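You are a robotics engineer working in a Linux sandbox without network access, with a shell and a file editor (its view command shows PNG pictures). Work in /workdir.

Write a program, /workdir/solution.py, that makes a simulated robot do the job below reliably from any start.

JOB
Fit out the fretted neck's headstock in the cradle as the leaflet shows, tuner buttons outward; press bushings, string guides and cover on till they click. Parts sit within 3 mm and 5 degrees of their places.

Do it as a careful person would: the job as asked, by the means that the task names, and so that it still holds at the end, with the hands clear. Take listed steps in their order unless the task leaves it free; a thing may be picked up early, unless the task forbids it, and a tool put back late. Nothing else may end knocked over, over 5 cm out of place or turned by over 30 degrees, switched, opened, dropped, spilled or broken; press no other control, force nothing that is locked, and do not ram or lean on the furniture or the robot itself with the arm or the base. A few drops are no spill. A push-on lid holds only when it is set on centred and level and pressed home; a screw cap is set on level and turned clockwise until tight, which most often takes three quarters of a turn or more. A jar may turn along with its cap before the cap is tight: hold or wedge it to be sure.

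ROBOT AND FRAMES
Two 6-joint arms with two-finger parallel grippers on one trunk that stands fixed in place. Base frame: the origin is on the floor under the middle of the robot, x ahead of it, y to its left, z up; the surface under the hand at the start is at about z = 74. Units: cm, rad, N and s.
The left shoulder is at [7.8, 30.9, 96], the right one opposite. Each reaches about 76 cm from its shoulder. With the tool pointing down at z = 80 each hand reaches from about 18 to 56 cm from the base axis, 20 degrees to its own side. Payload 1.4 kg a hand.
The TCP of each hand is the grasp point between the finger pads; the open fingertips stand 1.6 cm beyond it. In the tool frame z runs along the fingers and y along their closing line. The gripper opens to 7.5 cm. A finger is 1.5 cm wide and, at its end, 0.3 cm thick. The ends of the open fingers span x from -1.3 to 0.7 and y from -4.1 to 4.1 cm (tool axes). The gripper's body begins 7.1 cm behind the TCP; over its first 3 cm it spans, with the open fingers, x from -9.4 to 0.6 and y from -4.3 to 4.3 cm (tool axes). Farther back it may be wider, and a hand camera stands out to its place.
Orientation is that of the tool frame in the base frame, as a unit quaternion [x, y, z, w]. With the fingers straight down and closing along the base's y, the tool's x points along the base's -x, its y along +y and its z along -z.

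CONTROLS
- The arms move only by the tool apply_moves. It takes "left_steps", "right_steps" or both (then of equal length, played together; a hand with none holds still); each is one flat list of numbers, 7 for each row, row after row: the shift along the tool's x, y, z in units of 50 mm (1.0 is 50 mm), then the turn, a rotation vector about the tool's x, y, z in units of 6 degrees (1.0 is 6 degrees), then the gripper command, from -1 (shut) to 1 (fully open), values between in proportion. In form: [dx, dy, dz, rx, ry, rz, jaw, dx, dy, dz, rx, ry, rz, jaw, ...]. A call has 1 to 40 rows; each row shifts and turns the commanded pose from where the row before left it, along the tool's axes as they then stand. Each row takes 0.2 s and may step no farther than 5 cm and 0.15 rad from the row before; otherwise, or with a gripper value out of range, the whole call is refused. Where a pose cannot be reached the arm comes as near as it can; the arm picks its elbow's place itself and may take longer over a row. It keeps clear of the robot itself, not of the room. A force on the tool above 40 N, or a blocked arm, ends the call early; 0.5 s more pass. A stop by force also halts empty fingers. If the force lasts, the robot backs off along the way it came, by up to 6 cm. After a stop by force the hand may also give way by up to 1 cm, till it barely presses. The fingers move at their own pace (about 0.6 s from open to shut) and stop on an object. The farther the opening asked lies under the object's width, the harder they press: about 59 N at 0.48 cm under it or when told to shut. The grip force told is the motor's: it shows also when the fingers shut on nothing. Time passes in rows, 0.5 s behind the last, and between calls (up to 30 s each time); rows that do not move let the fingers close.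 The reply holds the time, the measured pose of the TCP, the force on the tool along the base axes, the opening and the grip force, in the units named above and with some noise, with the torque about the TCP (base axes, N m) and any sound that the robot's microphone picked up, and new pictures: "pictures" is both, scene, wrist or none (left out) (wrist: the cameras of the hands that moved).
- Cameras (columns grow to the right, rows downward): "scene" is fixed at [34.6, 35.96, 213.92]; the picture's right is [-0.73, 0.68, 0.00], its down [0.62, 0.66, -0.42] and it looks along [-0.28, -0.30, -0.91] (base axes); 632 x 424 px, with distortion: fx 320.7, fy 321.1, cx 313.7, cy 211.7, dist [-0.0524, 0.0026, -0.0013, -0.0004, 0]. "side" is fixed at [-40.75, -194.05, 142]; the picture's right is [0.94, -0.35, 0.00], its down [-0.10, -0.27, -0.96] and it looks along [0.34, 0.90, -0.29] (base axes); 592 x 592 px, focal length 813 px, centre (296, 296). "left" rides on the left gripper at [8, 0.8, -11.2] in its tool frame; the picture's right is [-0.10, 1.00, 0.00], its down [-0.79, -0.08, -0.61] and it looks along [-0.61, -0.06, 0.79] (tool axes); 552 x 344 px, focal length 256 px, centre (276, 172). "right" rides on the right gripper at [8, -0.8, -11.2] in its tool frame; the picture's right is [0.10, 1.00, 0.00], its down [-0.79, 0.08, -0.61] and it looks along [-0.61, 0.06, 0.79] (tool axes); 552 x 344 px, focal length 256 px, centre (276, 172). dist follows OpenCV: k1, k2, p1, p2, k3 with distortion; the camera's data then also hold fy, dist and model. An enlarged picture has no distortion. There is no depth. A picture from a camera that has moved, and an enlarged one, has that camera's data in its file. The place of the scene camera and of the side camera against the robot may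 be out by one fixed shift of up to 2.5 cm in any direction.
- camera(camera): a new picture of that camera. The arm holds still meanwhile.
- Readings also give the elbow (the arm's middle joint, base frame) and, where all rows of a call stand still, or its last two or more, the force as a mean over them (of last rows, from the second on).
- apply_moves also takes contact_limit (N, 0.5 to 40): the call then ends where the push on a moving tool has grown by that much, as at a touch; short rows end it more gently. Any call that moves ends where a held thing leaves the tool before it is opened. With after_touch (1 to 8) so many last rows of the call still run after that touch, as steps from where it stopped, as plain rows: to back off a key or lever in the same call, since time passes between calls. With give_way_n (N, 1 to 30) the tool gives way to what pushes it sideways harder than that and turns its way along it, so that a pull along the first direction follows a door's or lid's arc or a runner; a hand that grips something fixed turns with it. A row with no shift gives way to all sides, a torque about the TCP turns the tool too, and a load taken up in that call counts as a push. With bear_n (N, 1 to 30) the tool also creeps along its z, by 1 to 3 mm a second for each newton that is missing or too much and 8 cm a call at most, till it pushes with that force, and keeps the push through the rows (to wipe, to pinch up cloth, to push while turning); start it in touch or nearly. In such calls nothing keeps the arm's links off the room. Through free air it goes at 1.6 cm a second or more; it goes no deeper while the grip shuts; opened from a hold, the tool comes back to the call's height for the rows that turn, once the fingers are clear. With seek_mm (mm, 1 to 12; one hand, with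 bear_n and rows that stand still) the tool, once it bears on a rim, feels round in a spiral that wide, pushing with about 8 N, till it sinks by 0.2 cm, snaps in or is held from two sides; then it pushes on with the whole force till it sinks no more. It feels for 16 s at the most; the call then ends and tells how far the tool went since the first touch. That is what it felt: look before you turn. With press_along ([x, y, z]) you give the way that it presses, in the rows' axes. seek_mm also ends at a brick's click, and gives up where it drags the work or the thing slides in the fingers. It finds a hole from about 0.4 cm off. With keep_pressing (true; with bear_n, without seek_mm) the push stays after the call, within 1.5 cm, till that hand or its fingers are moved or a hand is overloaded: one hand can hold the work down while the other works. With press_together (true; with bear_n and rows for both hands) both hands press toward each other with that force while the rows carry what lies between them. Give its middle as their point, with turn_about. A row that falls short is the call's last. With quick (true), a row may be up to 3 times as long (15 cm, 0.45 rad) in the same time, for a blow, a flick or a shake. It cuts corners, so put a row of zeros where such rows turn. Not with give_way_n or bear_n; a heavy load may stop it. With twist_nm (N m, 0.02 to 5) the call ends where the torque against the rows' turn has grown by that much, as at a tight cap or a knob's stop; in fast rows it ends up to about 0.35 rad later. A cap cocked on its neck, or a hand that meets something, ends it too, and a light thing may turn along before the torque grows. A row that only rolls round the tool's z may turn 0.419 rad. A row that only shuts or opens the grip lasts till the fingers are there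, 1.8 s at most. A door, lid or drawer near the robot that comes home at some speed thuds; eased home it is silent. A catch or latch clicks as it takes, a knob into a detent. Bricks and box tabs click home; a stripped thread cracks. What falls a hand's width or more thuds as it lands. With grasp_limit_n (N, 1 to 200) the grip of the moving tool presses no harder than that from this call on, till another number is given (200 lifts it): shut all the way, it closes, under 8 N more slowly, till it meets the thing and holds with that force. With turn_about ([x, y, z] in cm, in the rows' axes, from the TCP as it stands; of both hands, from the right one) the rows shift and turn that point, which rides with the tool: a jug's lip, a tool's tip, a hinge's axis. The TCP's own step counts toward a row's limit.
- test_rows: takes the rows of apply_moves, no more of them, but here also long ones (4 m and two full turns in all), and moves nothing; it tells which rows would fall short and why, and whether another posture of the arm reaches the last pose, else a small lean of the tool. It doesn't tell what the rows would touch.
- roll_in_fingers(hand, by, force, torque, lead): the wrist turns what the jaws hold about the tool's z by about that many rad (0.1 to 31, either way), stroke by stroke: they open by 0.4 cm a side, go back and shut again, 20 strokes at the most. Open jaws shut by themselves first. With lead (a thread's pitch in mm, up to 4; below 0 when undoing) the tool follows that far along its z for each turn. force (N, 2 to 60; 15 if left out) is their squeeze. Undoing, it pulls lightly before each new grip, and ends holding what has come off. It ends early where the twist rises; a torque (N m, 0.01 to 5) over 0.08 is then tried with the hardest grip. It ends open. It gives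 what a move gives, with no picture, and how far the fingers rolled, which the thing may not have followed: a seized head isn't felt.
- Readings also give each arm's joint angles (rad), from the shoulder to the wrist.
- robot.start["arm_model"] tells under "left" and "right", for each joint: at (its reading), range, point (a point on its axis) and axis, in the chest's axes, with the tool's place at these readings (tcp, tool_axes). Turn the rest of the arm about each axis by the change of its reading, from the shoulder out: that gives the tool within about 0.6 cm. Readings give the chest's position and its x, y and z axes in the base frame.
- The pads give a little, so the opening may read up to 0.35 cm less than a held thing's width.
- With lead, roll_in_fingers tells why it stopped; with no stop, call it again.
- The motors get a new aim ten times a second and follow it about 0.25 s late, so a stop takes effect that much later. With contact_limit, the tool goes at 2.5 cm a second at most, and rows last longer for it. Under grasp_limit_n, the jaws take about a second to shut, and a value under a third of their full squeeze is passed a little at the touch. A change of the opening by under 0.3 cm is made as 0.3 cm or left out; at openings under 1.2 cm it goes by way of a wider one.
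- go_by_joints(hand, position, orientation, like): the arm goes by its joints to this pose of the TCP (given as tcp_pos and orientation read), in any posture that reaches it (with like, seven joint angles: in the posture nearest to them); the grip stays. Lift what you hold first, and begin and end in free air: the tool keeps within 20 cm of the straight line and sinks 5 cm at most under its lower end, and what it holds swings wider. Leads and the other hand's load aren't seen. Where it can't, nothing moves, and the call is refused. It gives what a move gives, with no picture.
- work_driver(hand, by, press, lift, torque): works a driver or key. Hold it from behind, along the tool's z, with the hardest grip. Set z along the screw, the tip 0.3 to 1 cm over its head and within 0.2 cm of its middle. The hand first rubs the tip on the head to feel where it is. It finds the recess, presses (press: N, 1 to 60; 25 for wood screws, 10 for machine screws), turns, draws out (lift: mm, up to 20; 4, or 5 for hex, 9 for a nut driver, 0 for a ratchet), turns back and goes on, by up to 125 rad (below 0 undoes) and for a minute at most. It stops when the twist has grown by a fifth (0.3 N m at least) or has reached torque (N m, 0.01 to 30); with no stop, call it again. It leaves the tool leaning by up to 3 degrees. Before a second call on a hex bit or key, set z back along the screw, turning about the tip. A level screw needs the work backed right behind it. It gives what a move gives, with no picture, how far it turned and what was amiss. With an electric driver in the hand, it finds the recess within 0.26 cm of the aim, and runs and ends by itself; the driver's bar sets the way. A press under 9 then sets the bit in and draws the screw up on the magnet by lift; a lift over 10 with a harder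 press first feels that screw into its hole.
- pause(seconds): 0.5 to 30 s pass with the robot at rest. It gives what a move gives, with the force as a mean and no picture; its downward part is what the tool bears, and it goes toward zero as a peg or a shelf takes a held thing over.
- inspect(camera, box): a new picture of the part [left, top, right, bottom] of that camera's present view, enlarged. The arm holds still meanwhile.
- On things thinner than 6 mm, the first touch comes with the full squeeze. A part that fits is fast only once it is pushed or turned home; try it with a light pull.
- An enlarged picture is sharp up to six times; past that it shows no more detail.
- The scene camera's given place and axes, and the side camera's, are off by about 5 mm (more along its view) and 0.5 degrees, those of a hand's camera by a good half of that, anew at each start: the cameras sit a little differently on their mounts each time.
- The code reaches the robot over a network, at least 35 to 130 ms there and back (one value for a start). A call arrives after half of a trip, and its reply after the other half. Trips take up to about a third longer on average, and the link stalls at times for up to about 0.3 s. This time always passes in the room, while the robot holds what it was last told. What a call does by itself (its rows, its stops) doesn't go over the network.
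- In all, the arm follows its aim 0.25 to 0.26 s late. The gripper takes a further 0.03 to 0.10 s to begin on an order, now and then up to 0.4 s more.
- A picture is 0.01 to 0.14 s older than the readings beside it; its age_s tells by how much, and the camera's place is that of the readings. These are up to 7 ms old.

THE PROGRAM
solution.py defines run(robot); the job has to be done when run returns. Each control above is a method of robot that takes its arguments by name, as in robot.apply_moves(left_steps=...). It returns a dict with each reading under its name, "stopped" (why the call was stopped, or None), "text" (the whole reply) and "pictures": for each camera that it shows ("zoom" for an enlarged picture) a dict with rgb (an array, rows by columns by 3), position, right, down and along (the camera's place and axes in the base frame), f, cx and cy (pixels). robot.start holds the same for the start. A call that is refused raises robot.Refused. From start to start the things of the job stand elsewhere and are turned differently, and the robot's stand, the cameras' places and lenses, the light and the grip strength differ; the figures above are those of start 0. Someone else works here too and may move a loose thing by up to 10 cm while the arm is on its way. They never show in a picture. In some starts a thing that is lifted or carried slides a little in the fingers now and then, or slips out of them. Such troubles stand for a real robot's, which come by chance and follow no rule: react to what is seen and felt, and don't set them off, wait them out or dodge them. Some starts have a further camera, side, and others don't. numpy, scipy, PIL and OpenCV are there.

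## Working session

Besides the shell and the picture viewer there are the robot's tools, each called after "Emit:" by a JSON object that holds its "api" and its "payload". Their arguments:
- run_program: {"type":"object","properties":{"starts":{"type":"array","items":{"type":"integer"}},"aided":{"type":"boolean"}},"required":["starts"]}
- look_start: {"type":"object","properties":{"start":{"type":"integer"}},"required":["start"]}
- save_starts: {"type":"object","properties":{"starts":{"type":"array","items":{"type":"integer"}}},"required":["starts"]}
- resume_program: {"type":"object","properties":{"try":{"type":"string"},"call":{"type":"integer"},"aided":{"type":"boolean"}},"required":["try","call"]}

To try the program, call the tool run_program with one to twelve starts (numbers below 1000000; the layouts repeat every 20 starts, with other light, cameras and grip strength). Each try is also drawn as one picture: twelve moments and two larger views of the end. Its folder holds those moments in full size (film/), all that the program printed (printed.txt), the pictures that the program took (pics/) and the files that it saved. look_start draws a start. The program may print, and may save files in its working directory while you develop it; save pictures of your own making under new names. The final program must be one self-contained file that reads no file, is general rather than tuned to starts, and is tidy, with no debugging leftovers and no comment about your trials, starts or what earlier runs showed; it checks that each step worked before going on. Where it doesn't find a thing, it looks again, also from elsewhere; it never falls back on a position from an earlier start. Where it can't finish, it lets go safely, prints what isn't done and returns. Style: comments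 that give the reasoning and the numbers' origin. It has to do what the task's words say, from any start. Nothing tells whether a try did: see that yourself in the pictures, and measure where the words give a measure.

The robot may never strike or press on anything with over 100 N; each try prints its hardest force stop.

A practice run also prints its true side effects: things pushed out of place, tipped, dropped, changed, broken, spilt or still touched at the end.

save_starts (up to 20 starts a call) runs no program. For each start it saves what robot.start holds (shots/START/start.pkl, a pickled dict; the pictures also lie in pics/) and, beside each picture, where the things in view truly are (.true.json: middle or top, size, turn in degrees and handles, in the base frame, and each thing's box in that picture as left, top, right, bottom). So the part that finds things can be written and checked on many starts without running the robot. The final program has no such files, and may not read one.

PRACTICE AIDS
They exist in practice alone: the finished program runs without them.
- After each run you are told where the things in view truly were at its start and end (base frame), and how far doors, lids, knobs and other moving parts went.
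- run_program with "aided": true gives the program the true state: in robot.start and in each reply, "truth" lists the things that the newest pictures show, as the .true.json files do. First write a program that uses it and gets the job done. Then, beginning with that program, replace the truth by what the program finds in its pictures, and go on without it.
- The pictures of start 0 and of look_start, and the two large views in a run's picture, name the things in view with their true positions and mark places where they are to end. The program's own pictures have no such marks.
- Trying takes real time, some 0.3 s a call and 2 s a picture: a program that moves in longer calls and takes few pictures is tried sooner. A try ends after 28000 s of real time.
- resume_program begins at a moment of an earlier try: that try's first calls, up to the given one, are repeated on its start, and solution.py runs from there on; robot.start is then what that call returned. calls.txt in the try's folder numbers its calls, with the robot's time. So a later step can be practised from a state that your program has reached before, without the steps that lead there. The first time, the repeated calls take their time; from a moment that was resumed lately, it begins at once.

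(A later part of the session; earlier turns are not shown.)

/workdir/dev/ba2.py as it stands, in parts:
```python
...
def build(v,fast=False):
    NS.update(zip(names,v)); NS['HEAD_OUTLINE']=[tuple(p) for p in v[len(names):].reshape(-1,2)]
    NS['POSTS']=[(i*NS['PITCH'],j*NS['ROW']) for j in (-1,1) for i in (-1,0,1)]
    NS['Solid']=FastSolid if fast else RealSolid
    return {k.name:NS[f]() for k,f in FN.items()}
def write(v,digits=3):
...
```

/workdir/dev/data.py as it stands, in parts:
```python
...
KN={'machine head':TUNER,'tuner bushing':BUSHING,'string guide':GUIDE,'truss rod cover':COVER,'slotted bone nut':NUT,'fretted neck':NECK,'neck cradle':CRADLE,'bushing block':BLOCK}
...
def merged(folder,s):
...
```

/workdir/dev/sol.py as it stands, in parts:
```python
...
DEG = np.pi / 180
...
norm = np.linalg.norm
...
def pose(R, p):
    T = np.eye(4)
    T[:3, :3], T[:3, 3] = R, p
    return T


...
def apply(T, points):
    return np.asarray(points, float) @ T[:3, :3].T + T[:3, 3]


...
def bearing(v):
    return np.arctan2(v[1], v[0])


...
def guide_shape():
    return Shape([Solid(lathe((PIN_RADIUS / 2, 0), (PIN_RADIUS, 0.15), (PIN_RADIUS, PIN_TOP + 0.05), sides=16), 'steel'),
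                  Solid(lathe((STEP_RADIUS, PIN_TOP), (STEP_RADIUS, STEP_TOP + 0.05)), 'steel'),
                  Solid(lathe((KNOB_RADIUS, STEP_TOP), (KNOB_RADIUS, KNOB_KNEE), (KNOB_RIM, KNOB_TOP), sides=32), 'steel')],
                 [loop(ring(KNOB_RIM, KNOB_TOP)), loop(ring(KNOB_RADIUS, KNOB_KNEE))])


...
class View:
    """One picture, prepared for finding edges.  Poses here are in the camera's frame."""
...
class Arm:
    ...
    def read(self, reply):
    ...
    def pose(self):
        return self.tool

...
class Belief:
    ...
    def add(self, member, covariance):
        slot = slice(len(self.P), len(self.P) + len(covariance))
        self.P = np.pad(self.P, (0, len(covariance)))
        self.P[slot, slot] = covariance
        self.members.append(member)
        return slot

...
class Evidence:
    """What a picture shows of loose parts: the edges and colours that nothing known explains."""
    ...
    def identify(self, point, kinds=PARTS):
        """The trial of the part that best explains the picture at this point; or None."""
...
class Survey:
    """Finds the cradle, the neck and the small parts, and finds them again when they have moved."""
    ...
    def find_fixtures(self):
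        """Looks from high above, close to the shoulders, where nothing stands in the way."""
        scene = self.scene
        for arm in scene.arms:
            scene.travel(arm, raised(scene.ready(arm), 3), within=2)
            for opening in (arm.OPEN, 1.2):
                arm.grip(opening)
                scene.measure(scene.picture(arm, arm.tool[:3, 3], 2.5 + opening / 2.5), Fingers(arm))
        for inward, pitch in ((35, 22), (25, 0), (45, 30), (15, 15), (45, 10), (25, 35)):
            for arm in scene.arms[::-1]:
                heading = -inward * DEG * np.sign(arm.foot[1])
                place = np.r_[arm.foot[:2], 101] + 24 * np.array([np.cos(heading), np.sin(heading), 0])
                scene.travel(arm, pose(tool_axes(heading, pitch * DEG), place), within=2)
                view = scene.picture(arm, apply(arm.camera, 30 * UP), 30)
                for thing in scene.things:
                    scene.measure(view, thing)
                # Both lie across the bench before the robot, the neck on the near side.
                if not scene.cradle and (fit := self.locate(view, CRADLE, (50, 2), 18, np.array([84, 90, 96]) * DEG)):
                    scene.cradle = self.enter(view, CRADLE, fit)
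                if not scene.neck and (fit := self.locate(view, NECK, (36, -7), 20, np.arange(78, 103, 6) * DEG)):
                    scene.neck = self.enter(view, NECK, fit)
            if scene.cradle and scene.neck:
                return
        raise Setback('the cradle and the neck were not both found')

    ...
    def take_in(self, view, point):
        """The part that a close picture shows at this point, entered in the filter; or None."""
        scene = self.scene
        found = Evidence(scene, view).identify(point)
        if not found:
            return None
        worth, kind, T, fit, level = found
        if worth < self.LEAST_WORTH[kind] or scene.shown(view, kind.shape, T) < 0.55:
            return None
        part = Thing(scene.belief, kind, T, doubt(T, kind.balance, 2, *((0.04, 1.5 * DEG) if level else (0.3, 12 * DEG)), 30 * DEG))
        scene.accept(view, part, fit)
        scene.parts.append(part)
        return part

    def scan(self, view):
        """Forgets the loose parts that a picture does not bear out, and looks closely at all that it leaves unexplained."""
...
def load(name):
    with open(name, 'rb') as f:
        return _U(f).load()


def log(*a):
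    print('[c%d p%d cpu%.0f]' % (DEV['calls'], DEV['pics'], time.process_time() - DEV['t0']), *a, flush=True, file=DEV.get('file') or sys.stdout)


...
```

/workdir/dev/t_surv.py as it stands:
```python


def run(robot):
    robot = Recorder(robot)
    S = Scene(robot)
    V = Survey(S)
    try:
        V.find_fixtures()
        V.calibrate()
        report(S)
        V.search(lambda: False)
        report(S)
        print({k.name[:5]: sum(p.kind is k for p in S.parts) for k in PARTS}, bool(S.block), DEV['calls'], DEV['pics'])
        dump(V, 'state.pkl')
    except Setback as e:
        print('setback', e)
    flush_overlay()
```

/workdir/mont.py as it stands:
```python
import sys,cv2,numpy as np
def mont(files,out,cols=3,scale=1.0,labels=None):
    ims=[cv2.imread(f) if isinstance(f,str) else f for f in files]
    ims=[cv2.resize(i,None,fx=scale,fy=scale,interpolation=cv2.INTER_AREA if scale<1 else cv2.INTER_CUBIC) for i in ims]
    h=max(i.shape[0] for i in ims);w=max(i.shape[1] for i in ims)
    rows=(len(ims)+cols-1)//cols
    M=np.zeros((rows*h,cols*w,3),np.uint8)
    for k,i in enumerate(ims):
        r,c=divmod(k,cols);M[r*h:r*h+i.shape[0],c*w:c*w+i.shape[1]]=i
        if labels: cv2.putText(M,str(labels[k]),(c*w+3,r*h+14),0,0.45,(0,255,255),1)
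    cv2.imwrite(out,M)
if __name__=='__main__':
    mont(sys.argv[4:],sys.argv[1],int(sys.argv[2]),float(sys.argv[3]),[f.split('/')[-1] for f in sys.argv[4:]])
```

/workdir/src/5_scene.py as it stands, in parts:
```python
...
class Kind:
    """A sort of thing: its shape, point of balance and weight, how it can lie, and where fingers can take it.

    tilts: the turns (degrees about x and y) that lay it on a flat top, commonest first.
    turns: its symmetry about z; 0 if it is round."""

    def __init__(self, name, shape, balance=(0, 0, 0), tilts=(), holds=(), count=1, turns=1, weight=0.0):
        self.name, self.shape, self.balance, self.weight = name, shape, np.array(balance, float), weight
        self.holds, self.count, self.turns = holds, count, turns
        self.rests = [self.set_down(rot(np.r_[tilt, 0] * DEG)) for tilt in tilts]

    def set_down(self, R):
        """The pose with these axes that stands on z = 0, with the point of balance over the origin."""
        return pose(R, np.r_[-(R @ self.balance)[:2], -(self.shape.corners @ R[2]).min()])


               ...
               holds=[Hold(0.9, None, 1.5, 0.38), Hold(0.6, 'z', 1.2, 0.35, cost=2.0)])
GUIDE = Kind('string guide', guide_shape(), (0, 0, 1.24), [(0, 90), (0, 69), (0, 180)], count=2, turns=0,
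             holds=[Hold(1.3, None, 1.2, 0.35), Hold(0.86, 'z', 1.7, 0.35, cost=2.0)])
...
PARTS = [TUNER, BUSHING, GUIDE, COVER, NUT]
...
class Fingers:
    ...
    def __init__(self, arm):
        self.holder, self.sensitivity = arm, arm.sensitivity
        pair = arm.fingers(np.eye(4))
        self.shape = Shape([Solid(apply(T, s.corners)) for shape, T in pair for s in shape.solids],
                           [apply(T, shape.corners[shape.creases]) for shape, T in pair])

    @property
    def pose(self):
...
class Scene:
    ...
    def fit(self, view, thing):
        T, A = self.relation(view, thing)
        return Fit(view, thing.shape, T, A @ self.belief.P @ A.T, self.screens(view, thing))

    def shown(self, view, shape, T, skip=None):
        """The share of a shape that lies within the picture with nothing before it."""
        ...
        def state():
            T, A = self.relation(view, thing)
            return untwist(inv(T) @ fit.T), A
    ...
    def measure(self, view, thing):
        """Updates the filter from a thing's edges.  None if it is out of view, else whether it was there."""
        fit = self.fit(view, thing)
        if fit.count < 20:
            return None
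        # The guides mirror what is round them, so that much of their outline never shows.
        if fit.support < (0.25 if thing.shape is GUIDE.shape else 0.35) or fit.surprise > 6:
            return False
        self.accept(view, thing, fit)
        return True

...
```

```bash
cd /workdir && cat >> dev/hooks.py <<'EOF'


def report(S):
    for t in S.things:
        log(t.kind.name, t.pose[:3, 3], 'yaw %.1f tilt %.1f' % (bearing(t.pose[:, 0]) / DEG, np.arccos(min(t.pose[2, 2], 1)) / DEG), 'sd', np.sqrt(np.diag(S.belief.P)[t.slot]) * [1, 1, 1, 57, 57, 57])
    for a in S.arms:
        log(a.side, 'zero', a.errors[a.ZERO] / DEG, 'mount', a.errors[a.MOUNT] * [1, 1, 1, 57, 57, 57])
EOF
cat > dev/lint.py <<'EOF'
"""undefined globals, unknown attributes, unused top-level names"""
import sys,ast,builtins,symtable,re
f=sys.argv[1]; src=open(f).read(); top=symtable.symtable(src,f,'exec')
defined={s.get_name() for s in top.get_symbols() if s.is_assigned() or s.is_imported() or s.is_namespace()}|set(dir(builtins))|{'__name__'}
bad=set()
def walk(t):
    for s in t.get_symbols():
        if s.is_referenced() and (s.is_global() or t is top) and s.get_name() not in defined: bad.add((t.get_name(),s.get_name()))
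    for c in t.get_children(): walk(c)
walk(top)
tree=ast.parse(src); known=set()
for n in ast.walk(tree):
    if isinstance(n,(ast.FunctionDef,ast.ClassDef)): known.add(n.name)
    if isinstance(n,ast.Attribute) and isinstance(n.ctx,ast.Store): known.add(n.attr)
    if isinstance(n,ast.Name) and isinstance(n.ctx,ast.Store): known.add(n.id)
for n in ast.walk(tree):
    if isinstance(n,ast.Attribute) and isinstance(n.value,ast.Name) and n.value.id in ('self','scene','arm','part','seat','survey','hands','view','thing','way','hold','kind','watcher','worker') and n.attr not in known and not n.attr.startswith('_'): bad.add(('attr',n.value.id+'.'+n.attr,n.lineno))
if len(sys.argv)>2:
    for n in sorted(known):
        if len(re.findall(r'\b'+n+r'\b',src))<2: print('unused',n)
if bad: print('LINT',sorted(bad,key=str)); sys.exit(1)
EOF
cat > build.sh <<'EOF'
#!/bin/bash
# build.sh [extra files]: concatenates src/*.py (+ extras) into solution.py
cd /workdir && cat src/[0-9]*.py "$@" > solution.py && python3 dev/lint.py solution.py && python3 -c "import solution" && cp solution.py dev/sol.py && echo built
EOF
./build.sh dev/hooks.py dev/t_surv.py
```

```text
built
```

```bash
cd /workdir/dev && cat > det3.py <<'EOF'
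from data import *
for s,ids in ((0,(17,18,21,22)),(6,(18,21,22))):
    for i in ids:
        d=load('/workdir/runs/014_start%d/snap/%03d.pkl'%(s,i)); S=d['scene']; v=View(d['picture']); v.arm=d['arm']; V=Survey(S)
        S.picture=lambda *a: v
        t0=time.time(); V.scan(v); print(s,i,len(S.parts),'%.1fs'%(time.time()-t0))
EOF
python3 det3.py 2>&1 | cut -c1-150
```

```text
[c0 p0 cpu1] take_in [47.  18.  76.1] TAKEN bushing w12.3 s0.85 tilt1 lev1 shown1.00
[c0 p0 cpu2] take_in [52.4 13.9 76.1] TAKEN bushing w9.6 s0.81 tilt1 lev1 shown1.00
[c0 p0 cpu3] take_in [54.2 24.1 74.8] TAKEN cover w13.9 s0.97 tilt1 lev1 shown1.00
[c0 p0 cpu3] take_in [51.5 14.4 76.1] refused nothing
0 17 3 2.8s
[c0 p0 cpu4] take_in [37.4 23.  74.8] TAKEN bushing w10.1 s0.91 tilt2 lev1 shown1.00
[c0 p0 cpu5] take_in [38.1 14.  74.8] TAKEN machine head w21.9 s0.81 tilt1 lev1 shown0.99
[c0 p0 cpu5] take_in [31.8 18.5 74.8] TAKEN bushing w8.8 s0.93 tilt1 lev1 shown1.00
[c0 p0 cpu6] take_in [33.7 12.5 74.8] refused machine head w6.4 s0.82 tilt89 lev1 shown0.14
[c0 p0 cpu7] take_in [37.2 12.2 74.8] TAKEN string guide w0.6 s0.44 tilt92 lev0 shown0.88
0 18 4 3.2s
[c0 p0 cpu8] take_in [35.  -0.8 74.8] refused machine head w6.0 s0.67 tilt92 lev1 shown0.09
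[c0 p0 cpu8] take_in [32.4 12.8 74.8] TAKEN machine head w17.3 s0.64 tilt0 lev1 shown0.88
[c0 p0 cpu9] take_in [34.8  7.7 74.8] TAKEN machine head w21.6 s0.88 tilt0 lev1 shown1.00
[c0 p0 cpu10] take_in [37.8 22.7 74.8] TAKEN bushing w8.8 s0.93 tilt1 lev1 shown0.59
[c0 p0 cpu11] take_in [37.8 14.4 74.8] TAKEN machine head w22.9 s0.79 tilt1 lev1 shown1.00
[c0 p0 cpu12] take_in [29.   8.1 74.8] TAKEN machine head w7.8 s0.71 tilt1 lev1 shown0.65
[c0 p0 cpu12] take_in [47.1 18.4 76.1] TAKEN bushing w7.7 s0.79 tilt1 lev1 shown1.00
[c0 p0 cpu13] take_in [27.4  7.7 74.8] refused machine head w-0.8 s0.61 tilt92 lev1 shown0.30
[c0 p0 cpu14] take_in [36.6  8.2 74.8] refused nothing
0 21 6 6.3s
[c0 p0 cpu14] take_in [52.3 14.1 76.1] TAKEN bushing w8.9 s0.82 tilt1 lev1 shown1.00
[c0 p0 cpu15] take_in [46.9 18.6 76.1] TAKEN bushing w12.9 s0.81 tilt1 lev1 shown1.00
[c0 p0 cpu16] take_in [49.8 10.1 74.8] TAKEN string guide w2.7 s0.48 tilt89 lev1 shown0.98
[c0 p0 cpu17] take_in [54.2 24.2 74.8] refused cover w15.1 s0.96 tilt1 lev1 shown0.28
[c0 p0 cpu18] take_in [47.8  0.5 77.2] TAKEN cover w5.0 s0.33 tilt1 lev1 shown0.68
0 22 4 3.5s
[c0 p0 cpu18] take_in [51.2 28.  74.8] TAKEN bushing w4.7 s0.66 tilt2 lev1 shown0.85
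[c0 p0 cpu19] take_in [42.7 28.6 74.8] TAKEN bushing w8.2 s0.85 tilt2 lev1 shown1.00
[c0 p0 cpu20] take_in [41.6 25.5 74.8] TAKEN machine head w18.3 s0.84 tilt3 lev1 shown0.98
[c0 p0 cpu21] take_in [32.9 19.5 74.8] refused machine head w16.6 s0.85 tilt3 lev1 shown0.54
[c0 p0 cpu21] take_in [44.8 11.9 76.1] TAKEN bushing w3.4 s0.52 tilt68 lev1 shown0.91
[c0 p0 cpu22] take_in [32.9 18.2 74.8] refused machine head w16.4 s0.84 tilt3 lev1 shown0.52
[c0 p0 cpu23] take_in [48.9 23.4 74.8] TAKEN string guide w2.1 s0.57 tilt90 lev1 shown0.94
[c0 p0 cpu24] take_in [40.3 15.1 76.1] TAKEN nut w11.2 s0.86 tilt4 lev1 shown1.00
[c0 p0 cpu24] take_in [38.3 23.6 74.8] TAKEN string guide w1.9 s0.50 tilt69 lev1 shown0.90
[c0 p0 cpu25] take_in [38.  19.5 74.8] TAKEN string guide w0.5 s0.26 tilt90 lev1 shown1.00
[c0 p0 cpu26] take_in [46.3 17.8 76.1] TAKEN cover w8.2 s0.85 tilt1 lev1 shown0.89
[c0 p0 cpu27] take_in [43.3 12.  76.2] refused string guide w-inf s0.00 tilt84 lev1 shown0.85
6 18 9 8.1s
[c0 p0 cpu27] take_in [32.7  7.9 74.8] TAKEN machine head w21.2 s0.85 tilt3 lev1 shown1.00
[c0 p0 cpu28] take_in [49.1 23.3 74.8] refused string guide w3.1 s0.69 tilt90 lev1 shown0.33
[c0 p0 cpu29] take_in [42.2 24.8 76.2] refused machine head w14.6 s0.66 tilt138 lev1 shown0.38
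[c0 p0 cpu29] take_in [45.1 11.  76.1] TAKEN bushing w6.3 s0.83 tilt2 lev1 shown1.00
[c0 p0 cpu30] take_in [38.1 17.2 76.2] TAKEN nut w13.8 s0.91 tilt4 lev1 shown1.00
[c0 p0 cpu31] take_in [38.5  9.4 74.8] TAKEN string guide w2.2 s0.39 tilt89 lev1 shown1.00
[c0 p0 cpu32] take_in [52.  19.7 76.1] TAKEN string guide w1.1 s0.22 tilt90 lev1 shown1.00
[c0 p0 cpu32] take_in [43.6 24.5 76.2] refused machine head w9.1 s0.20 tilt91 lev1 shown0.51
[c0 p0 cpu33] take_in [46.5 14.7 76.1] TAKEN cover w8.9 s0.63 tilt165 lev0 shown1.00
[c0 p0 cpu34] take_in [40.1 11.3 76.2] refused string guide w-1.1 s0.31 tilt176 lev0 shown1.00
6 21 6 6.2s
[c0 p0 cpu34] take_in [53.3 24.  74.8] TAKEN bushing w9.5 s0.72 tilt3 lev1 shown1.00
[c0 p0 cpu35] take_in [51.2  6.2 76.8] TAKEN string guide w3.1 s0.46 tilt88 lev1 shown1.00
[c0 p0 cpu36] take_in [48.5  4.  77.2] refused cover w8.9 s0.21 tilt178 lev1 shown0.47
[c0 p0 cpu37] take_in [44.9 11.5 76.2] refused machine head w9.4 s0.57 tilt90 lev1 shown0.09
[c0 p0 cpu38] take_in [51.5 19.7 76.1] TAKEN string guide w2.6 s0.04 tilt90 lev1 shown1.00
[c0 p0 cpu39] take_in [57.5 24.5 74.8] TAKEN nut w12.9 s0.52 tilt90 lev1 shown1.00
[c0 p0 cpu40] take_in [57.2  5.8 74.8] TAKEN nut w7.5 s0.42 tilt90 lev1 shown1.00
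[c0 p0 cpu41] take_in [46.  14.8 76.1] refused cover w4.6 s0.88 tilt0 lev1 shown0.09
[c0 p0 cpu41] take_in [51.7 10.8 76.1] TAKEN string guide w2.0 s0.20 tilt90 lev1 shown1.00
[c0 p0 cpu42] take_in [57.   6.5 74.8] TAKEN nut w7.6 s0.42 tilt179 lev1 shown1.00
[c0 p0 cpu43] take_in [52.8 14.2 76.1] TAKEN string guide w2.6 s0.24 tilt90 lev1 shown1.00
6 22 8 9.0s
```

```bash
cd /workdir && cat > dev/sub.py <<'EOF'
def sub(path, old, new, count=1):
    path=path if path.startswith('/') else __import__('glob').glob('/workdir/src/%s*.py'%path)[0]
    s=open(path).read()
    assert old in s, (path, old)
    assert count!=1 or s.count(old)==1, ('ambiguous', path, old)
    open(path,'w').write(s.replace(old,new,count))
EOF
cd dev && python3 - <<'EOF'
from sub import sub
sub('7','''        found = Evidence(scene, view).identify(point)
''','''        for thing in scene.things:
            if norm(thing.place - point) < thing.shape.radius + 6:
                scene.measure(view, thing)
        found = Evidence(scene, view).identify(point)
''')
sub('7','''if worth < self.LEAST_WORTH[kind] or scene.shown(view, kind.shape, T) < 0.55:''','''if worth < self.LEAST_WORTH[kind] or fit.support < kind.support + 0.1 or scene.shown(view, kind.shape, T) < 0.55:''')
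sub('5','''        # The guides mirror what is round them, so that much of their outline never shows.
        if fit.support < (0.25 if thing.shape is GUIDE.shape else 0.35) or fit.surprise > 6:''','''        if fit.support < thing.kind.support or fit.surprise > 6:''')
sub('5','''    turns: its symmetry about z; 0 if it is round."""

    def __init__(self, name, shape, balance=(0, 0, 0), tilts=(), holds=(), count=1, turns=1, weight=0.0):''','''    turns: its symmetry about z; 0 if it is round.  support: the share of its edges that a picture must show."""

    def __init__(self, name, shape, balance=(0, 0, 0), tilts=(), holds=(), count=1, turns=1, weight=0.0, support=0.35):''')
sub('5','self.holds, self.count, self.turns = holds, count, turns','self.holds, self.count, self.turns, self.support = holds, count, turns, support')
sub('5','''GUIDE = Kind('string guide', guide_shape(), (0, 0, 1.24), [(0, 90), (0, 69), (0, 180)], count=2, turns=0,''','''# A guide mirrors what is round it, so that much of its outline never shows.
GUIDE = Kind('string guide', guide_shape(), (0, 0, 1.24), [(0, 90), (0, 69), (0, 180)], count=2, turns=0, support=0.22,''')
sub('5','''                           [apply(T, shape.corners[shape.creases]) for shape, T in pair])
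''','''                           [apply(T, shape.corners[shape.creases]) for shape, T in pair])
        self.kind = Kind('fingers', self.shape)
''')
EOF
cd .. && ./build.sh dev/hooks.py dev/t_surv.py
```

```text
built
```

Emit:
{"api": "run_program", "payload": {"starts": [0,3,4,6], "aided": true}}

```text
start 0: the program ran to its end; ended at 181 s after 182 calls; force stops 0; side effects: none; picture: runs/016_start0/film.png
truly, at the start (base frame, cm): fretted neck middle [33.9, -36.1, 75.3], turned -88.0 degrees; machine head middle [33.2, 12.6, 75.9], turned 84.0 degrees; machine head middle [23.9, -0.7, 75.9], turned -11.0 degrees; machine head middle [28.1, 2.1, 75.9], turned 6.0 degrees; machine head middle [28.9, 7.5, 75.9], turned 118.0 degrees; machine head middle [38.9, 12.7, 75.9], turned 175.0 degrees; machine head middle [37.0, 7.5, 75.9], turned -92.0 degrees; slotted bone nut middle [27.6, 16.6, 74.6], turned -170.0 degrees; tuner bushing middle [53.2, 13.9, 76.0], turned 82.0 degrees; tuner bushing middle [33.0, 18.6, 74.6], turned -13.0 degrees; tuner bushing middle [30.5, 26.6, 74.6], turned 153.0 degrees; tuner bushing middle [47.9, 18.3, 76.0], turned -47.0 degrees; tuner bushing middle [35.8, -0.4, 74.6], turned -67.0 degrees; tuner bushing middle [38.4, 23.0, 74.6], turned 98.0 degrees; string guide middle [24.0, -15.7, 74.6], turned 45.0 degrees; string guide middle [50.2, 10.1, 74.5], turned -145.0 degrees
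truly, at the end (base frame, cm): fretted neck middle [33.9, -36.1, 75.3], turned -88.0 degrees; machine head middle [33.2, 12.6, 75.9], turned 84.0 degrees; machine head middle [23.9, -0.7, 75.9], turned -11.0 degrees; machine head middle [28.1, 2.1, 75.9], turned 6.0 degrees; machine head middle [28.9, 7.5, 75.9], turned 118.0 degrees; machine head middle [38.9, 12.7, 75.9], turned 175.0 degrees; machine head middle [37.0, 7.5, 75.9], turned -92.0 degrees; slotted bone nut middle [27.6, 16.6, 74.6], turned -170.0 degrees; tuner bushing middle [53.2, 13.9, 76.0], turned 82.0 degrees; tuner bushing middle [33.0, 18.6, 74.6], turned -13.0 degrees; tuner bushing middle [30.5, 26.6, 74.6], turned 153.0 degrees; tuner bushing middle [47.9, 18.3, 76.0], turned -47.0 degrees; tuner bushing middle [35.8, -0.4, 74.6], turned -67.0 degrees; tuner bushing middle [38.4, 23.0, 74.6], turned 98.0 degrees; string guide middle [24.0, -15.7, 74.6], turned 45.0 degrees; string guide middle [50.2, 10.1, 74.5], turned -145.0 degrees
{'machi': 6, 'bushi': 6, 'strin': 2, 'cover': 6, 'nut': 1} True 182 91

start 3: the program ran to its end; ended at 194 s after 171 calls; force stops 0; side effects: none; picture: runs/016_start3/film.png
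truly, at the start (base frame, cm): fretted neck middle [37.0, -34.5, 75.3], turned -90.0 degrees; machine head middle [38.5, 17.7, 75.9], turned 66.0 degrees; machine head middle [42.4, 25.8, 75.9], turned -34.0 degrees; machine head middle [40.6, 0.2, 75.9], turned 92.0 degrees; machine head middle [38.9, 11.4, 75.9], turned 117.0 degrees; machine head middle [28.7, 3.7, 75.9], turned 173.0 degrees; machine head middle [34.8, 6.7, 75.9], turned 86.0 degrees; slotted bone nut middle [55.0, 14.4, 76.0], turned 6.0 degrees; tuner bushing middle [58.5, 23.5, 74.6], turned -115.0 degrees; tuner bushing middle [29.6, 26.5, 74.6], turned 173.0 degrees; tuner bushing middle [34.1, 0.7, 74.6], turned 164.0 degrees; tuner bushing middle [43.5, -5.9, 74.6], turned 27.0 degrees; tuner bushing middle [31.0, 23.1, 74.6], turned 84.0 degrees; tuner bushing middle [50.6, 11.7, 76.0], turned -117.0 degrees; string guide middle [50.8, 24.9, 74.6], turned 147.0 degrees; string guide middle [42.9, 5.1, 74.6], turned 65.0 degrees
truly, at the end (base frame, cm): fretted neck middle [37.0, -34.5, 75.3], turned -90.0 degrees; machine head middle [38.5, 17.7, 75.9], turned 66.0 degrees; machine head middle [42.4, 25.8, 75.9], turned -34.0 degrees; machine head middle [40.6, 0.2, 75.9], turned 92.0 degrees; machine head middle [38.9, 11.4, 75.9], turned 117.0 degrees; machine head middle [28.7, 3.7, 75.9], turned 173.0 degrees; machine head middle [34.8, 6.7, 75.9], turned 86.0 degrees; slotted bone nut middle [55.0, 14.4, 76.0], turned 6.0 degrees; tuner bushing middle [58.5, 23.5, 74.6], turned -115.0 degrees; tuner bushing middle [34.1, 0.7, 74.6], turned 164.0 degrees; tuner bushing middle [43.5, -5.9, 74.6], turned 27.0 degrees; tuner bushing middle [50.6, 11.7, 76.0], turned -117.0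 degrees; string guide middle [50.8, 24.9, 74.6], turned 147.0 degrees; string guide middle [42.9, 5.1, 74.6], turned 65.0 degrees; truss rod cover middle [60.4, 12.2, 76.0], turned -135.0 degrees; neck cradle middle [52.8, -28.0, 76.2], turned -90.0 degrees
{'machi': 6, 'bushi': 6, 'strin': 3, 'cover': 1, 'nut': 1} True 171 80

start 4: the program ran to its end; ended at 173 s after 177 calls; force stops 0; side effects: none; picture: runs/016_start4/film.png
truly, at the start (base frame, cm): fretted neck middle [43.0, -30.9, 75.3], turned -89.0 degrees; machine head middle [41.3, 23.2, 75.9], turned -118.0 degrees; machine head middle [41.9, 17.1, 75.9], turned 80.0 degrees; machine head middle [46.9, 24.6, 75.9], turned -15.0 degrees; machine head middle [45.4, 32.0, 75.9], turned 156.0 degrees; machine head middle [43.5, 10.3, 75.9], turned -119.0 degrees; machine head middle [36.6, 12.3, 75.9], turned 98.0 degrees; slotted bone nut middle [37.9, 29.9, 74.6], turned -116.0 degrees; tuner bushing middle [49.8, 29.6, 74.6], turned -167.0 degrees; tuner bushing middle [62.0, 30.5, 74.6], turned -73.0 degrees; tuner bushing middle [43.1, 5.6, 74.6], turned 91.0 degrees; tuner bushing middle [58.4, 33.7, 74.6], turned -63.0 degrees; tuner bushing middle [66.3, 17.2, 76.0], turned -115.0 degrees; tuner bushing middle [50.7, 16.3, 74.6], turned 51.0 degrees; string guide middle [54.5, 30.2, 74.6], turned -10.0 degrees; string guide middle [62.1, 14.0, 74.6], turned -19.0 degrees
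truly, at the end (base frame, cm): fretted neck middle [43.0, -30.9, 75.3], turned -89.0 degrees; machine head middle [41.3, 23.2, 75.9], turned -118.0 degrees; machine head middle [41.9, 17.1, 75.9], turned 80.0 degrees; machine head middle [46.9, 24.6, 75.9], turned -15.0 degrees; machine head middle [45.4, 32.0, 75.9], turned 156.0 degrees; machine head middle [43.5, 10.3, 75.9], turned -119.0 degrees; machine head middle [36.6, 12.3, 75.9], turned 98.0 degrees; slotted bone nut middle [37.9, 29.9, 74.6], turned -116.0 degrees; tuner bushing middle [49.8, 29.6, 74.6], turned -167.0 degrees; tuner bushing middle [62.0, 30.5, 74.6], turned -73.0 degrees; tuner bushing middle [43.1, 5.6, 74.6], turned 91.0 degrees; tuner bushing middle [58.4, 33.7, 74.6], turned -63.0 degrees; tuner bushing middle [66.3, 17.2, 76.0], turned -115.0 degrees; tuner bushing middle [50.7, 16.3, 74.6], turned 51.0 degrees; string guide middle [54.5, 30.2, 74.6], turned -10.0 degrees; string guide middle [62.1, 14.0, 74.6], turned -19.0 degrees
{'machi': 6, 'bushi': 6, 'strin': 3, 'cover': 1, 'nut': 1} True 177 86

start 6: the program ran to its end; ended at 180 s after 177 calls; force stops 0; side effects: none; picture: runs/016_start6/film.png
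truly, at the start (base frame, cm): fretted neck middle [31.9, -40.8, 75.3], turned -85.0 degrees; machine head middle [33.1, 18.3, 75.9], turned -153.0 degrees; machine head middle [26.6, 12.2, 75.9], turned 179.0 degrees; machine head middle [27.1, 6.4, 75.9], turned -69.0 degrees; machine head middle [32.8, -0.2, 75.9], turned 69.0 degrees; machine head middle [43.7, 24.8, 75.9], turned -84.0 degrees; machine head middle [34.5, 6.8, 75.9], turned -87.0 degrees; slotted bone nut middle [40.1, 15.3, 76.0], turned -136.0 degrees; tuner bushing middle [51.8, 27.9, 74.6], turned 131.0 degrees; tuner bushing middle [24.9, 25.8, 74.6], turned 115.0 degrees; tuner bushing middle [43.3, 28.6, 74.6], turned -76.0 degrees; tuner bushing middle [46.1, 10.4, 76.0], turned 46.0 degrees; tuner bushing middle [26.5, 21.1, 74.6], turned 33.0 degrees; tuner bushing middle [55.6, 23.4, 74.6], turned 35.0 degrees; string guide middle [50.2, 22.8, 74.6], turned -167.0 degrees; string guide middle [38.7, 22.9, 74.6], turned -172.0 degrees
truly, at the end (base frame, cm): fretted neck middle [31.9, -40.8, 75.3], turned -85.0 degrees; machine head middle [33.1, 18.3, 75.9], turned -153.0 degrees; machine head middle [26.6, 12.2, 75.9], turned 179.0 degrees; machine head middle [27.1, 6.4, 75.9], turned -69.0 degrees; machine head middle [32.8, -0.2, 75.9], turned 69.0 degrees; machine head middle [43.7, 24.8, 75.9], turned -84.0 degrees; machine head middle [34.5, 6.8, 75.9], turned -87.0 degrees; slotted bone nut middle [40.1, 15.3, 76.0], turned -136.0 degrees; tuner bushing middle [51.8, 27.9, 74.6], turned 131.0 degrees; tuner bushing middle [24.9, 25.8, 74.6], turned 115.0 degrees; tuner bushing middle [43.3, 28.6, 74.6], turned -76.0 degrees; tuner bushing middle [46.1, 10.4, 76.0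], turned 46.0 degrees; tuner bushing middle [26.5, 21.1, 74.6], turned 33.0 degrees; tuner bushing middle [55.6, 23.4, 74.6], turned 35.0 degrees; string guide middle [50.2, 22.8, 74.6], turned -167.0 degrees; string guide middle [38.7, 22.9, 74.6], turned -172.0 degrees
{'machi': 6, 'bushi': 6, 'strin': 2, 'cover': 5, 'nut': 1} True 177 86
```

```bash
cd /workdir && for s in 0 3 4 6; do echo == $s; grep take_in runs/016_start$s/log.txt | sed -e 's/ cpu[0-9]*\] take_in//; s/\[c[0-9]* //; s/machine head/tuner/; s/string guide/guide/; s/  */ /g' | awk '!/TAKEN (tuner|bushing)/' | cut -c1-90; done | head -120
```

```text
== 0
p21 [54.3 24.5 74.8] TAKEN cover w14.9 s0.97 tilt1 lev1 shown1.00
p22 [51.8 14.9 76.1] refused nothing
p28 [31.2 13.6 74.8] refused nothing
p29 [37.3 12.4 74.8] refused nothing
p33 [26.4 18.6 74.8] TAKEN nut w15.2 s0.88 tilt1 lev1 shown1.00
p34 [30.2 14.1 74.8] refused nothing
p35 [31.5 19.6 74.8] refused nothing
p36 [26.1 8.3 74.8] refused tuner w-0.4 s0.32 tilt6 lev0 shown0.98
p37 [36.8 23.9 74.8] refused nothing
p42 [22.6 2.1 74.8] refused guide w-0.1 s0.40 tilt91 lev1 shown0.69
p45 [34.5 0.8 74.8] refused nothing
p47 [49.9 10.4 74.8] TAKEN guide w3.5 s0.64 tilt67 lev1 shown1.00
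p48 [48.8 1.6 77.2] refused cover w4.8 s0.43 tilt6 lev1 shown1.00
p49 [49.7 -1.3 77.2] TAKEN cover w5.8 s0.48 tilt5 lev1 shown1.00
p51 [44. 1.5 77.2] refused cover w6.2 s0.45 tilt3 lev1 shown1.00
p52 [43.6 -6. 77.2] refused guide w2.9 s0.30 tilt89 lev1 shown1.00
p53 [43.9 -2.1 77.2] TAKEN cover w5.7 s0.48 tilt4 lev1 shown1.00
p54 [48.6 1.5 77.2] refused cover w3.8 s0.43 tilt90 lev1 shown1.00
p55 [48.6 -5.7 77.2] refused guide w2.3 s0.29 tilt90 lev1 shown1.00
p57 [49.6 0.3 77.2] refused cover w4.3 s0.44 tilt5 lev1 shown1.00
p58 [44. 1.3 77.2] TAKEN cover w4.5 s0.45 tilt1 lev1 shown1.00
p59 [43.9 -2.4 77.2] TAKEN cover w4.6 s0.46 tilt1 lev1 shown0.93
p60 [ 34.8 -14.4 76.2] refused nothing
p61 [34.4 -7.2 76.2] refused nothing
p63 [34.5 0.8 74.8] refused nothing
p65 [ 22.8 -15.7 74.8] TAKEN guide w3.1 s0.66 tilt88 lev1 shown1.00
p66 [29.5 -7.5 76.2] refused nothing
p67 [ 29.8 -14.7 76.2] refused nothing
p68 [ 29.6 -11.2 76.2] refused nothing
p70 [29.3 -7.3 76.2] refused guide w0.7 s0.34 tilt89 lev1 shown0.54
p71 [ 32.4 -16.4 76.2] refused guide w0.9 s0.28 tilt176 lev1 shown1.00
p72 [43.8 1.2 77.2] TAKEN cover w8.1 s0.50 tilt2 lev1 shown1.00
p73 [48.7 0.8 77.2] refused cover w5.6 s0.09 tilt1 lev1 shown1.00
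p74 [43.7 -2.8 77.2] TAKEN cover w6.0 s0.47 tilt6 lev1 shown1.00
p75 [43.7 -6.3 77.2] refused cover w4.8 s0.44 tilt3 lev1 shown1.00
p76 [49.2 -7.2 77.2] TAKEN cover w5.4 s0.60 tilt7 lev1 shown1.00
p77 [48.4 -2.6 77.2] refused cover w5.5 s0.31 tilt3 lev1 shown1.00
p78 [34.3 -7.3 76.2] refused nothing
p80 [43.8 -6.2 77.2] TAKEN cover w7.8 s0.46 tilt2 lev1 shown1.00
p81 [48.9 -2.3 77.2] TAKEN cover w6.1 s0.47 tilt87 lev1 shown1.00
p82 [48.9 0.9 77.2] refused cover w13.9 s0.37 tilt1 lev1 shown0.54
p84 [ 30.1 -15.6 76.2] refused guide w3.8 s0.39 tilt89 lev1 shown0.25
p85 [ 32.5 -16.3 76.2] refused nut w2.8 s0.48 tilt180 lev1 shown0.88
p86 [ 30. -11.8 76.2] refused guide w0.2 s0.31 tilt180 lev1 shown1.00
p87 [ 34.7 -15.4 76.2] refused nothing
p88 [34.4 -8.1 76.2] refused nothing
p89 [ 34.6 -11.8 76.2] refused nothing
p91 [ 32.1 -16.4 76.2] refused guide w0.2 s0.33 tilt92 lev1 shown1.00
== 3
p20 [51.4 25. 74.8] TAKEN guide w3.1 s0.42 tilt93 lev1 shown0.77
p21 [55.8 14.9 76.1] TAKEN nut w9.5 s0.80 tilt1 lev1 shown1.00
p22 [60.2 11.4 76.1] TAKEN cover w11.7 s0.90 tilt1 lev1 shown1.00
p28 [38. 18. 74.8] refused guide w-0.0 s0.29 tilt90 lev1 shown0.54
p37 [43.2 4.9 74.8] TAKEN guide w3.1 s0.58 tilt88 lev1 shown1.00
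p39 [54.8 1.6 77.2] refused guide w2.3 s0.26 tilt89 lev1 shown1.00
p41 [50.3 1.4 77.2] refused cover w5.5 s0.39 tilt1 lev1 shown1.00
p42 [50.3 -6.2 77.2] TAKEN cover w4.7 s0.47 tilt7 lev1 shown1.00
p43 [50.3 -2.3 77.2] refused cover w4.3 s0.43 tilt91 lev1 shown1.00
p44 [54.9 1.3 77.2] refused cover w3.1 s0.41 tilt5 lev1 shown1.00
p45 [54.9 -2.3 77.2] refused cover w2.7 s0.40 tilt5 lev1 shown1.00
p46 [54.8 -6. 77.2] refused guide w2.5 s0.29 tilt90 lev1 shown1.00
p50 [51. -3.1 77.2] refused cover w2.7 s0.37 tilt5 lev1 shown1.00
p51 [50.3 1.4 77.2] refused cover w3.2 s0.42 tilt89 lev1 shown1.00
p52 [54.9 1.3 77.2] TAKEN guide w2.3 s0.41 tilt90 lev1 shown1.00
p54 [34.7 -6. 76.2] refused nothing
p56 [ 37.3 -15.5 76.2] refused nothing
p58 [55.3 -3.2 77.2] refused cover w3.3 s0.40 tilt4 lev1 shown1.00
p59 [50.4 -7.5 77.2] refused cover w4.7 s0.42 tilt2 lev1 shown1.00
p60 [55. -7.5 77.2] refused cover w4.3 s0.41 tilt2 lev1 shown1.00
p61 [50.4 -3.8 77.2] refused cover w4.2 s0.44 tilt4 lev1 shown1.00
p62 [ 39.8 -10.5 76.2] refused nothing
p63 [49.6 -0.8 77.2] refused cover w2.7 s0.40 tilt1 lev1 shown0.99
p64 [59. -9.8 76.8] refused guide w1.3 s0.17 tilt89 lev1 shown0.92
p66 [50.4 -7.3 77.2] refused cover w7.8 s0.41 tilt1 lev1 shown1.00
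p67 [50.3 -3.7 77.2] refused cover w5.8 s0.43 tilt3 lev1 shown1.00
p68 [50.1 0.1 77.2] refused cover w5.0 s0.45 tilt4 lev1 shown1.00
p69 [54.9 -7.3 77.2] refused cover w5.1 s0.44 tilt4 lev1 shown1.00
p70 [54.9 -3.7 77.2] refused cover w4.2 s0.42 tilt5 lev1 shown1.00
p71 [46.3 -3.1 74.8] refused guide w0.9 s0.12 tilt90 lev1 shown0.77
p72 [55. -0. 77.2] refused cover w2.8 s0.38 tilt4 lev1 shown1.00
p74 [50.7 -7.1 77.2] refused cover w3.9 s0.45 tilt90 lev1 shown1.00
p75 [ 39.8 -14.1 76.2] TAKEN guide w0.8 s0.47 tilt178 lev1 shown1.00
p76 [49.6 -4.5 77.2] refused cover w3.5 s0.40 tilt4 lev1 shown1.00
p77 [ 39.7 -10.5 76.2] refused nothing
p78 [ 37.6 -14.9 76.2] refused guide w3.0 s0.34 tilt92 lev1 shown0.23
p79 [ 36.5 -12.1 76.2] refused nothing
== 4
p21 [66.6 17.6 76.1] refused bushing w2.3 s0.43 tilt68 lev1 shown1.00
p22 [56.1 30.4 74.8] refused guide w0.3 s0.51 tilt70 lev1 shown0.27
p28 [42.8 22.7 74.8] refused tuner w9.0 s0.83 tilt4 lev1 shown0.30
p30 [54.9 30.6 74.8] TAKEN guide w2.0 s0.49 tilt89 lev1 shown1.00
p33 [37.2 31. 74.8] TAKEN nut w17.8 s0.89 tilt0 lev1 shown1.00
p38 [55. 6.9 77.2] refused guide w1.7 s0.23 tilt93 lev1 shown1.00
p39 [45. 10.9 74.8] refused nothing
p41 [62.4 14.5 74.8] TAKEN guide w2.8 s0.54 tilt89 lev1 shown1.00
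p42 [66.6 17.5 76.1] refused bushing w2.2 s0.56 tilt91 lev1 shown1.00
p43 [60. 5.9 77.2] refused cover w2.5 s0.41 tilt5 lev1 shown1.00
p46 [55.6 6.3 77.2] refused cover w6.5 s0.42 tilt92 lev1 shown1.00
p47 [55.9 -1.3 77.2] TAKEN cover w4.8 s0.48 tilt87 lev1 shown1.00
p48 [55.8 2.7 77.2] TAKEN cover w5.5 s0.45 tilt89 lev1 shown1.00
p49 [60.4 6.3 77.2] refused cover w4.0 s0.45 tilt3 lev1 shown1.00
p50 [60.4 2.6 77.2] refused cover w2.9 s0.40 tilt4 lev1 shown1.00
p51 [60.4 -1. 77.2] TAKEN guide w2.7 s0.35 tilt89 lev1 shown1.00
p54 [55.6 6.2 77.2] refused cover w3.4 s0.47 tilt3 lev1 shown1.00
p55 [59.7 6.8 77.2] refused guide w1.2 s0.27 tilt90 lev1 shown1.00
p57 [36.5 -2.4 74.8] TAKEN cover w14.6 s0.94 tilt2 lev1 shown1.00
p60 [40.6 -2. 76.2] refused bushing w-0.1 s0.46 tilt71 lev1 shown0.22
p61 [55.4 6. 77.2] refused cover w5.4 s0.41 tilt5 lev1 shown1.00
p62 [55.4 2.5 77.2] refused nut w3.0 s0.55 tilt85 lev1 shown1.00
p63 [60.3 6. 77.2] refused nut w3.3 s0.65 tilt95 lev1 shown1.00
p64 [55.4 -1.2 77.2] refused cover w3.4 s0.09 tilt1 lev1 shown1.00
p65 [60. 2.4 77.2] refused guide w2.3 s0.28 tilt89 lev1 shown1.00
p66 [ 43.4 -11.1 76.2] refused nothing
p68 [55.6 2.7 77.2] refused cover w6.9 s0.23 tilt21 lev0 shown0.72
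p69 [55.6 -1. 77.2] refused cover w3.9 s0.43 tilt87 lev1 shown1.00
p70 [60.2 2.5 77.2] refused nut w3.5 s0.57 tilt88 lev1 shown1.00
p71 [60.2 6. 77.2] refused nut w3.5 s0.56 tilt88 lev1 shown1.00
p72 [56.2 5.7 77.2] refused guide w6.1 s0.72 tilt90 lev1 shown0.23
p73 [59.9 -1.4 77.2] refused guide w2.1 s0.23 tilt89 lev1 shown1.00
```

```bash
cd /workdir/dev && cat > cmp.py <<'EOF'
from data import *
for folder in sys.argv[1:]:
    s=int(folder.split('start')[1]); tr=merged(folder,s); V=load(folder+'/state.pkl'); S=V.scene; out=[]
    for p in S.parts:
        c=apply(p.pose,p.shape.middle); m=[t for t in tr if KN[t['name']] is p.kind]
        t=min(m,key=lambda t:norm(t['centre']-c)) if m else None
        tilt=np.arccos(min(1,p.pose[2,2]))/DEG
        if t is None or norm(t['centre']-c)>2: out.append('FALSE %s %s'%(p.kind.name,c.round(1)))
        else:
            tr.remove(t)
            if abs(tilt-t['tilt'])>5 or abs(c[2]-t['centre'][2])>0.15: out.append('%s tilt %.0f/%.0f d%s'%(p.kind.name,tilt,t['tilt'],(c-t['centre']).round(1)))
    print(s,out,'MISSED',[(t['name'],t['centre']) for t in tr if KN[t['name']] in PARTS])
EOF
python3 cmp.py ../runs/016_start{0,3,4,6} | cut -c1-700; cd ..; grep -a "66\.[0-9] " runs/016_start4/log.txt; python3 mont.py v/a.png 3 0.55 runs/016_start4/ov/0{21,42,30}.jpg runs/016_start0/ov/0{47,65}.jpg runs/016_start3/ov/020.jpg
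```

```text
0 ['FALSE cover [43.8  0.9 76.9]', 'FALSE cover [43.9 -2.6 76.9]', 'FALSE cover [48.8 -6.4 76.9]', 'FALSE cover [44.2 -6.2 76.9]', 'FALSE cover [48.5 -2.2 77.3]'] MISSED []
3 ['FALSE string guide [ 39.8 -14.   76.2]'] MISSED []
4 ['bushing tilt 91/0 d[0.9 0.4 0. ]', 'FALSE string guide [60.4 -0.7 76.9]', 'FALSE cover [35.5 -2.6 74.6]'] MISSED []
6 ['cover tilt 2/13 d[ 0.1 -0.2 -0.1]', 'FALSE cover [44.5  0.8 77.3]', 'FALSE cover [44.5 -2.8 77.2]', 'FALSE cover [44.9 -6.6 76.9]', 'FALSE cover [49.3 -3.1 77.3]'] MISSED []
[c73 p21 cpu6] take_in [66.6 17.6 76.1] refused bushing w2.3 s0.43 tilt68 lev1 shown1.00
[c109 p42 cpu20] take_in [66.6 17.5 76.1] refused bushing w2.2 s0.56 tilt91 lev1 shown1.00
[c115 p45 cpu22] take_in [66.6 17.5 76.1] TAKEN bushing w3.7 s0.58 tilt93 lev1 shown1.00
```

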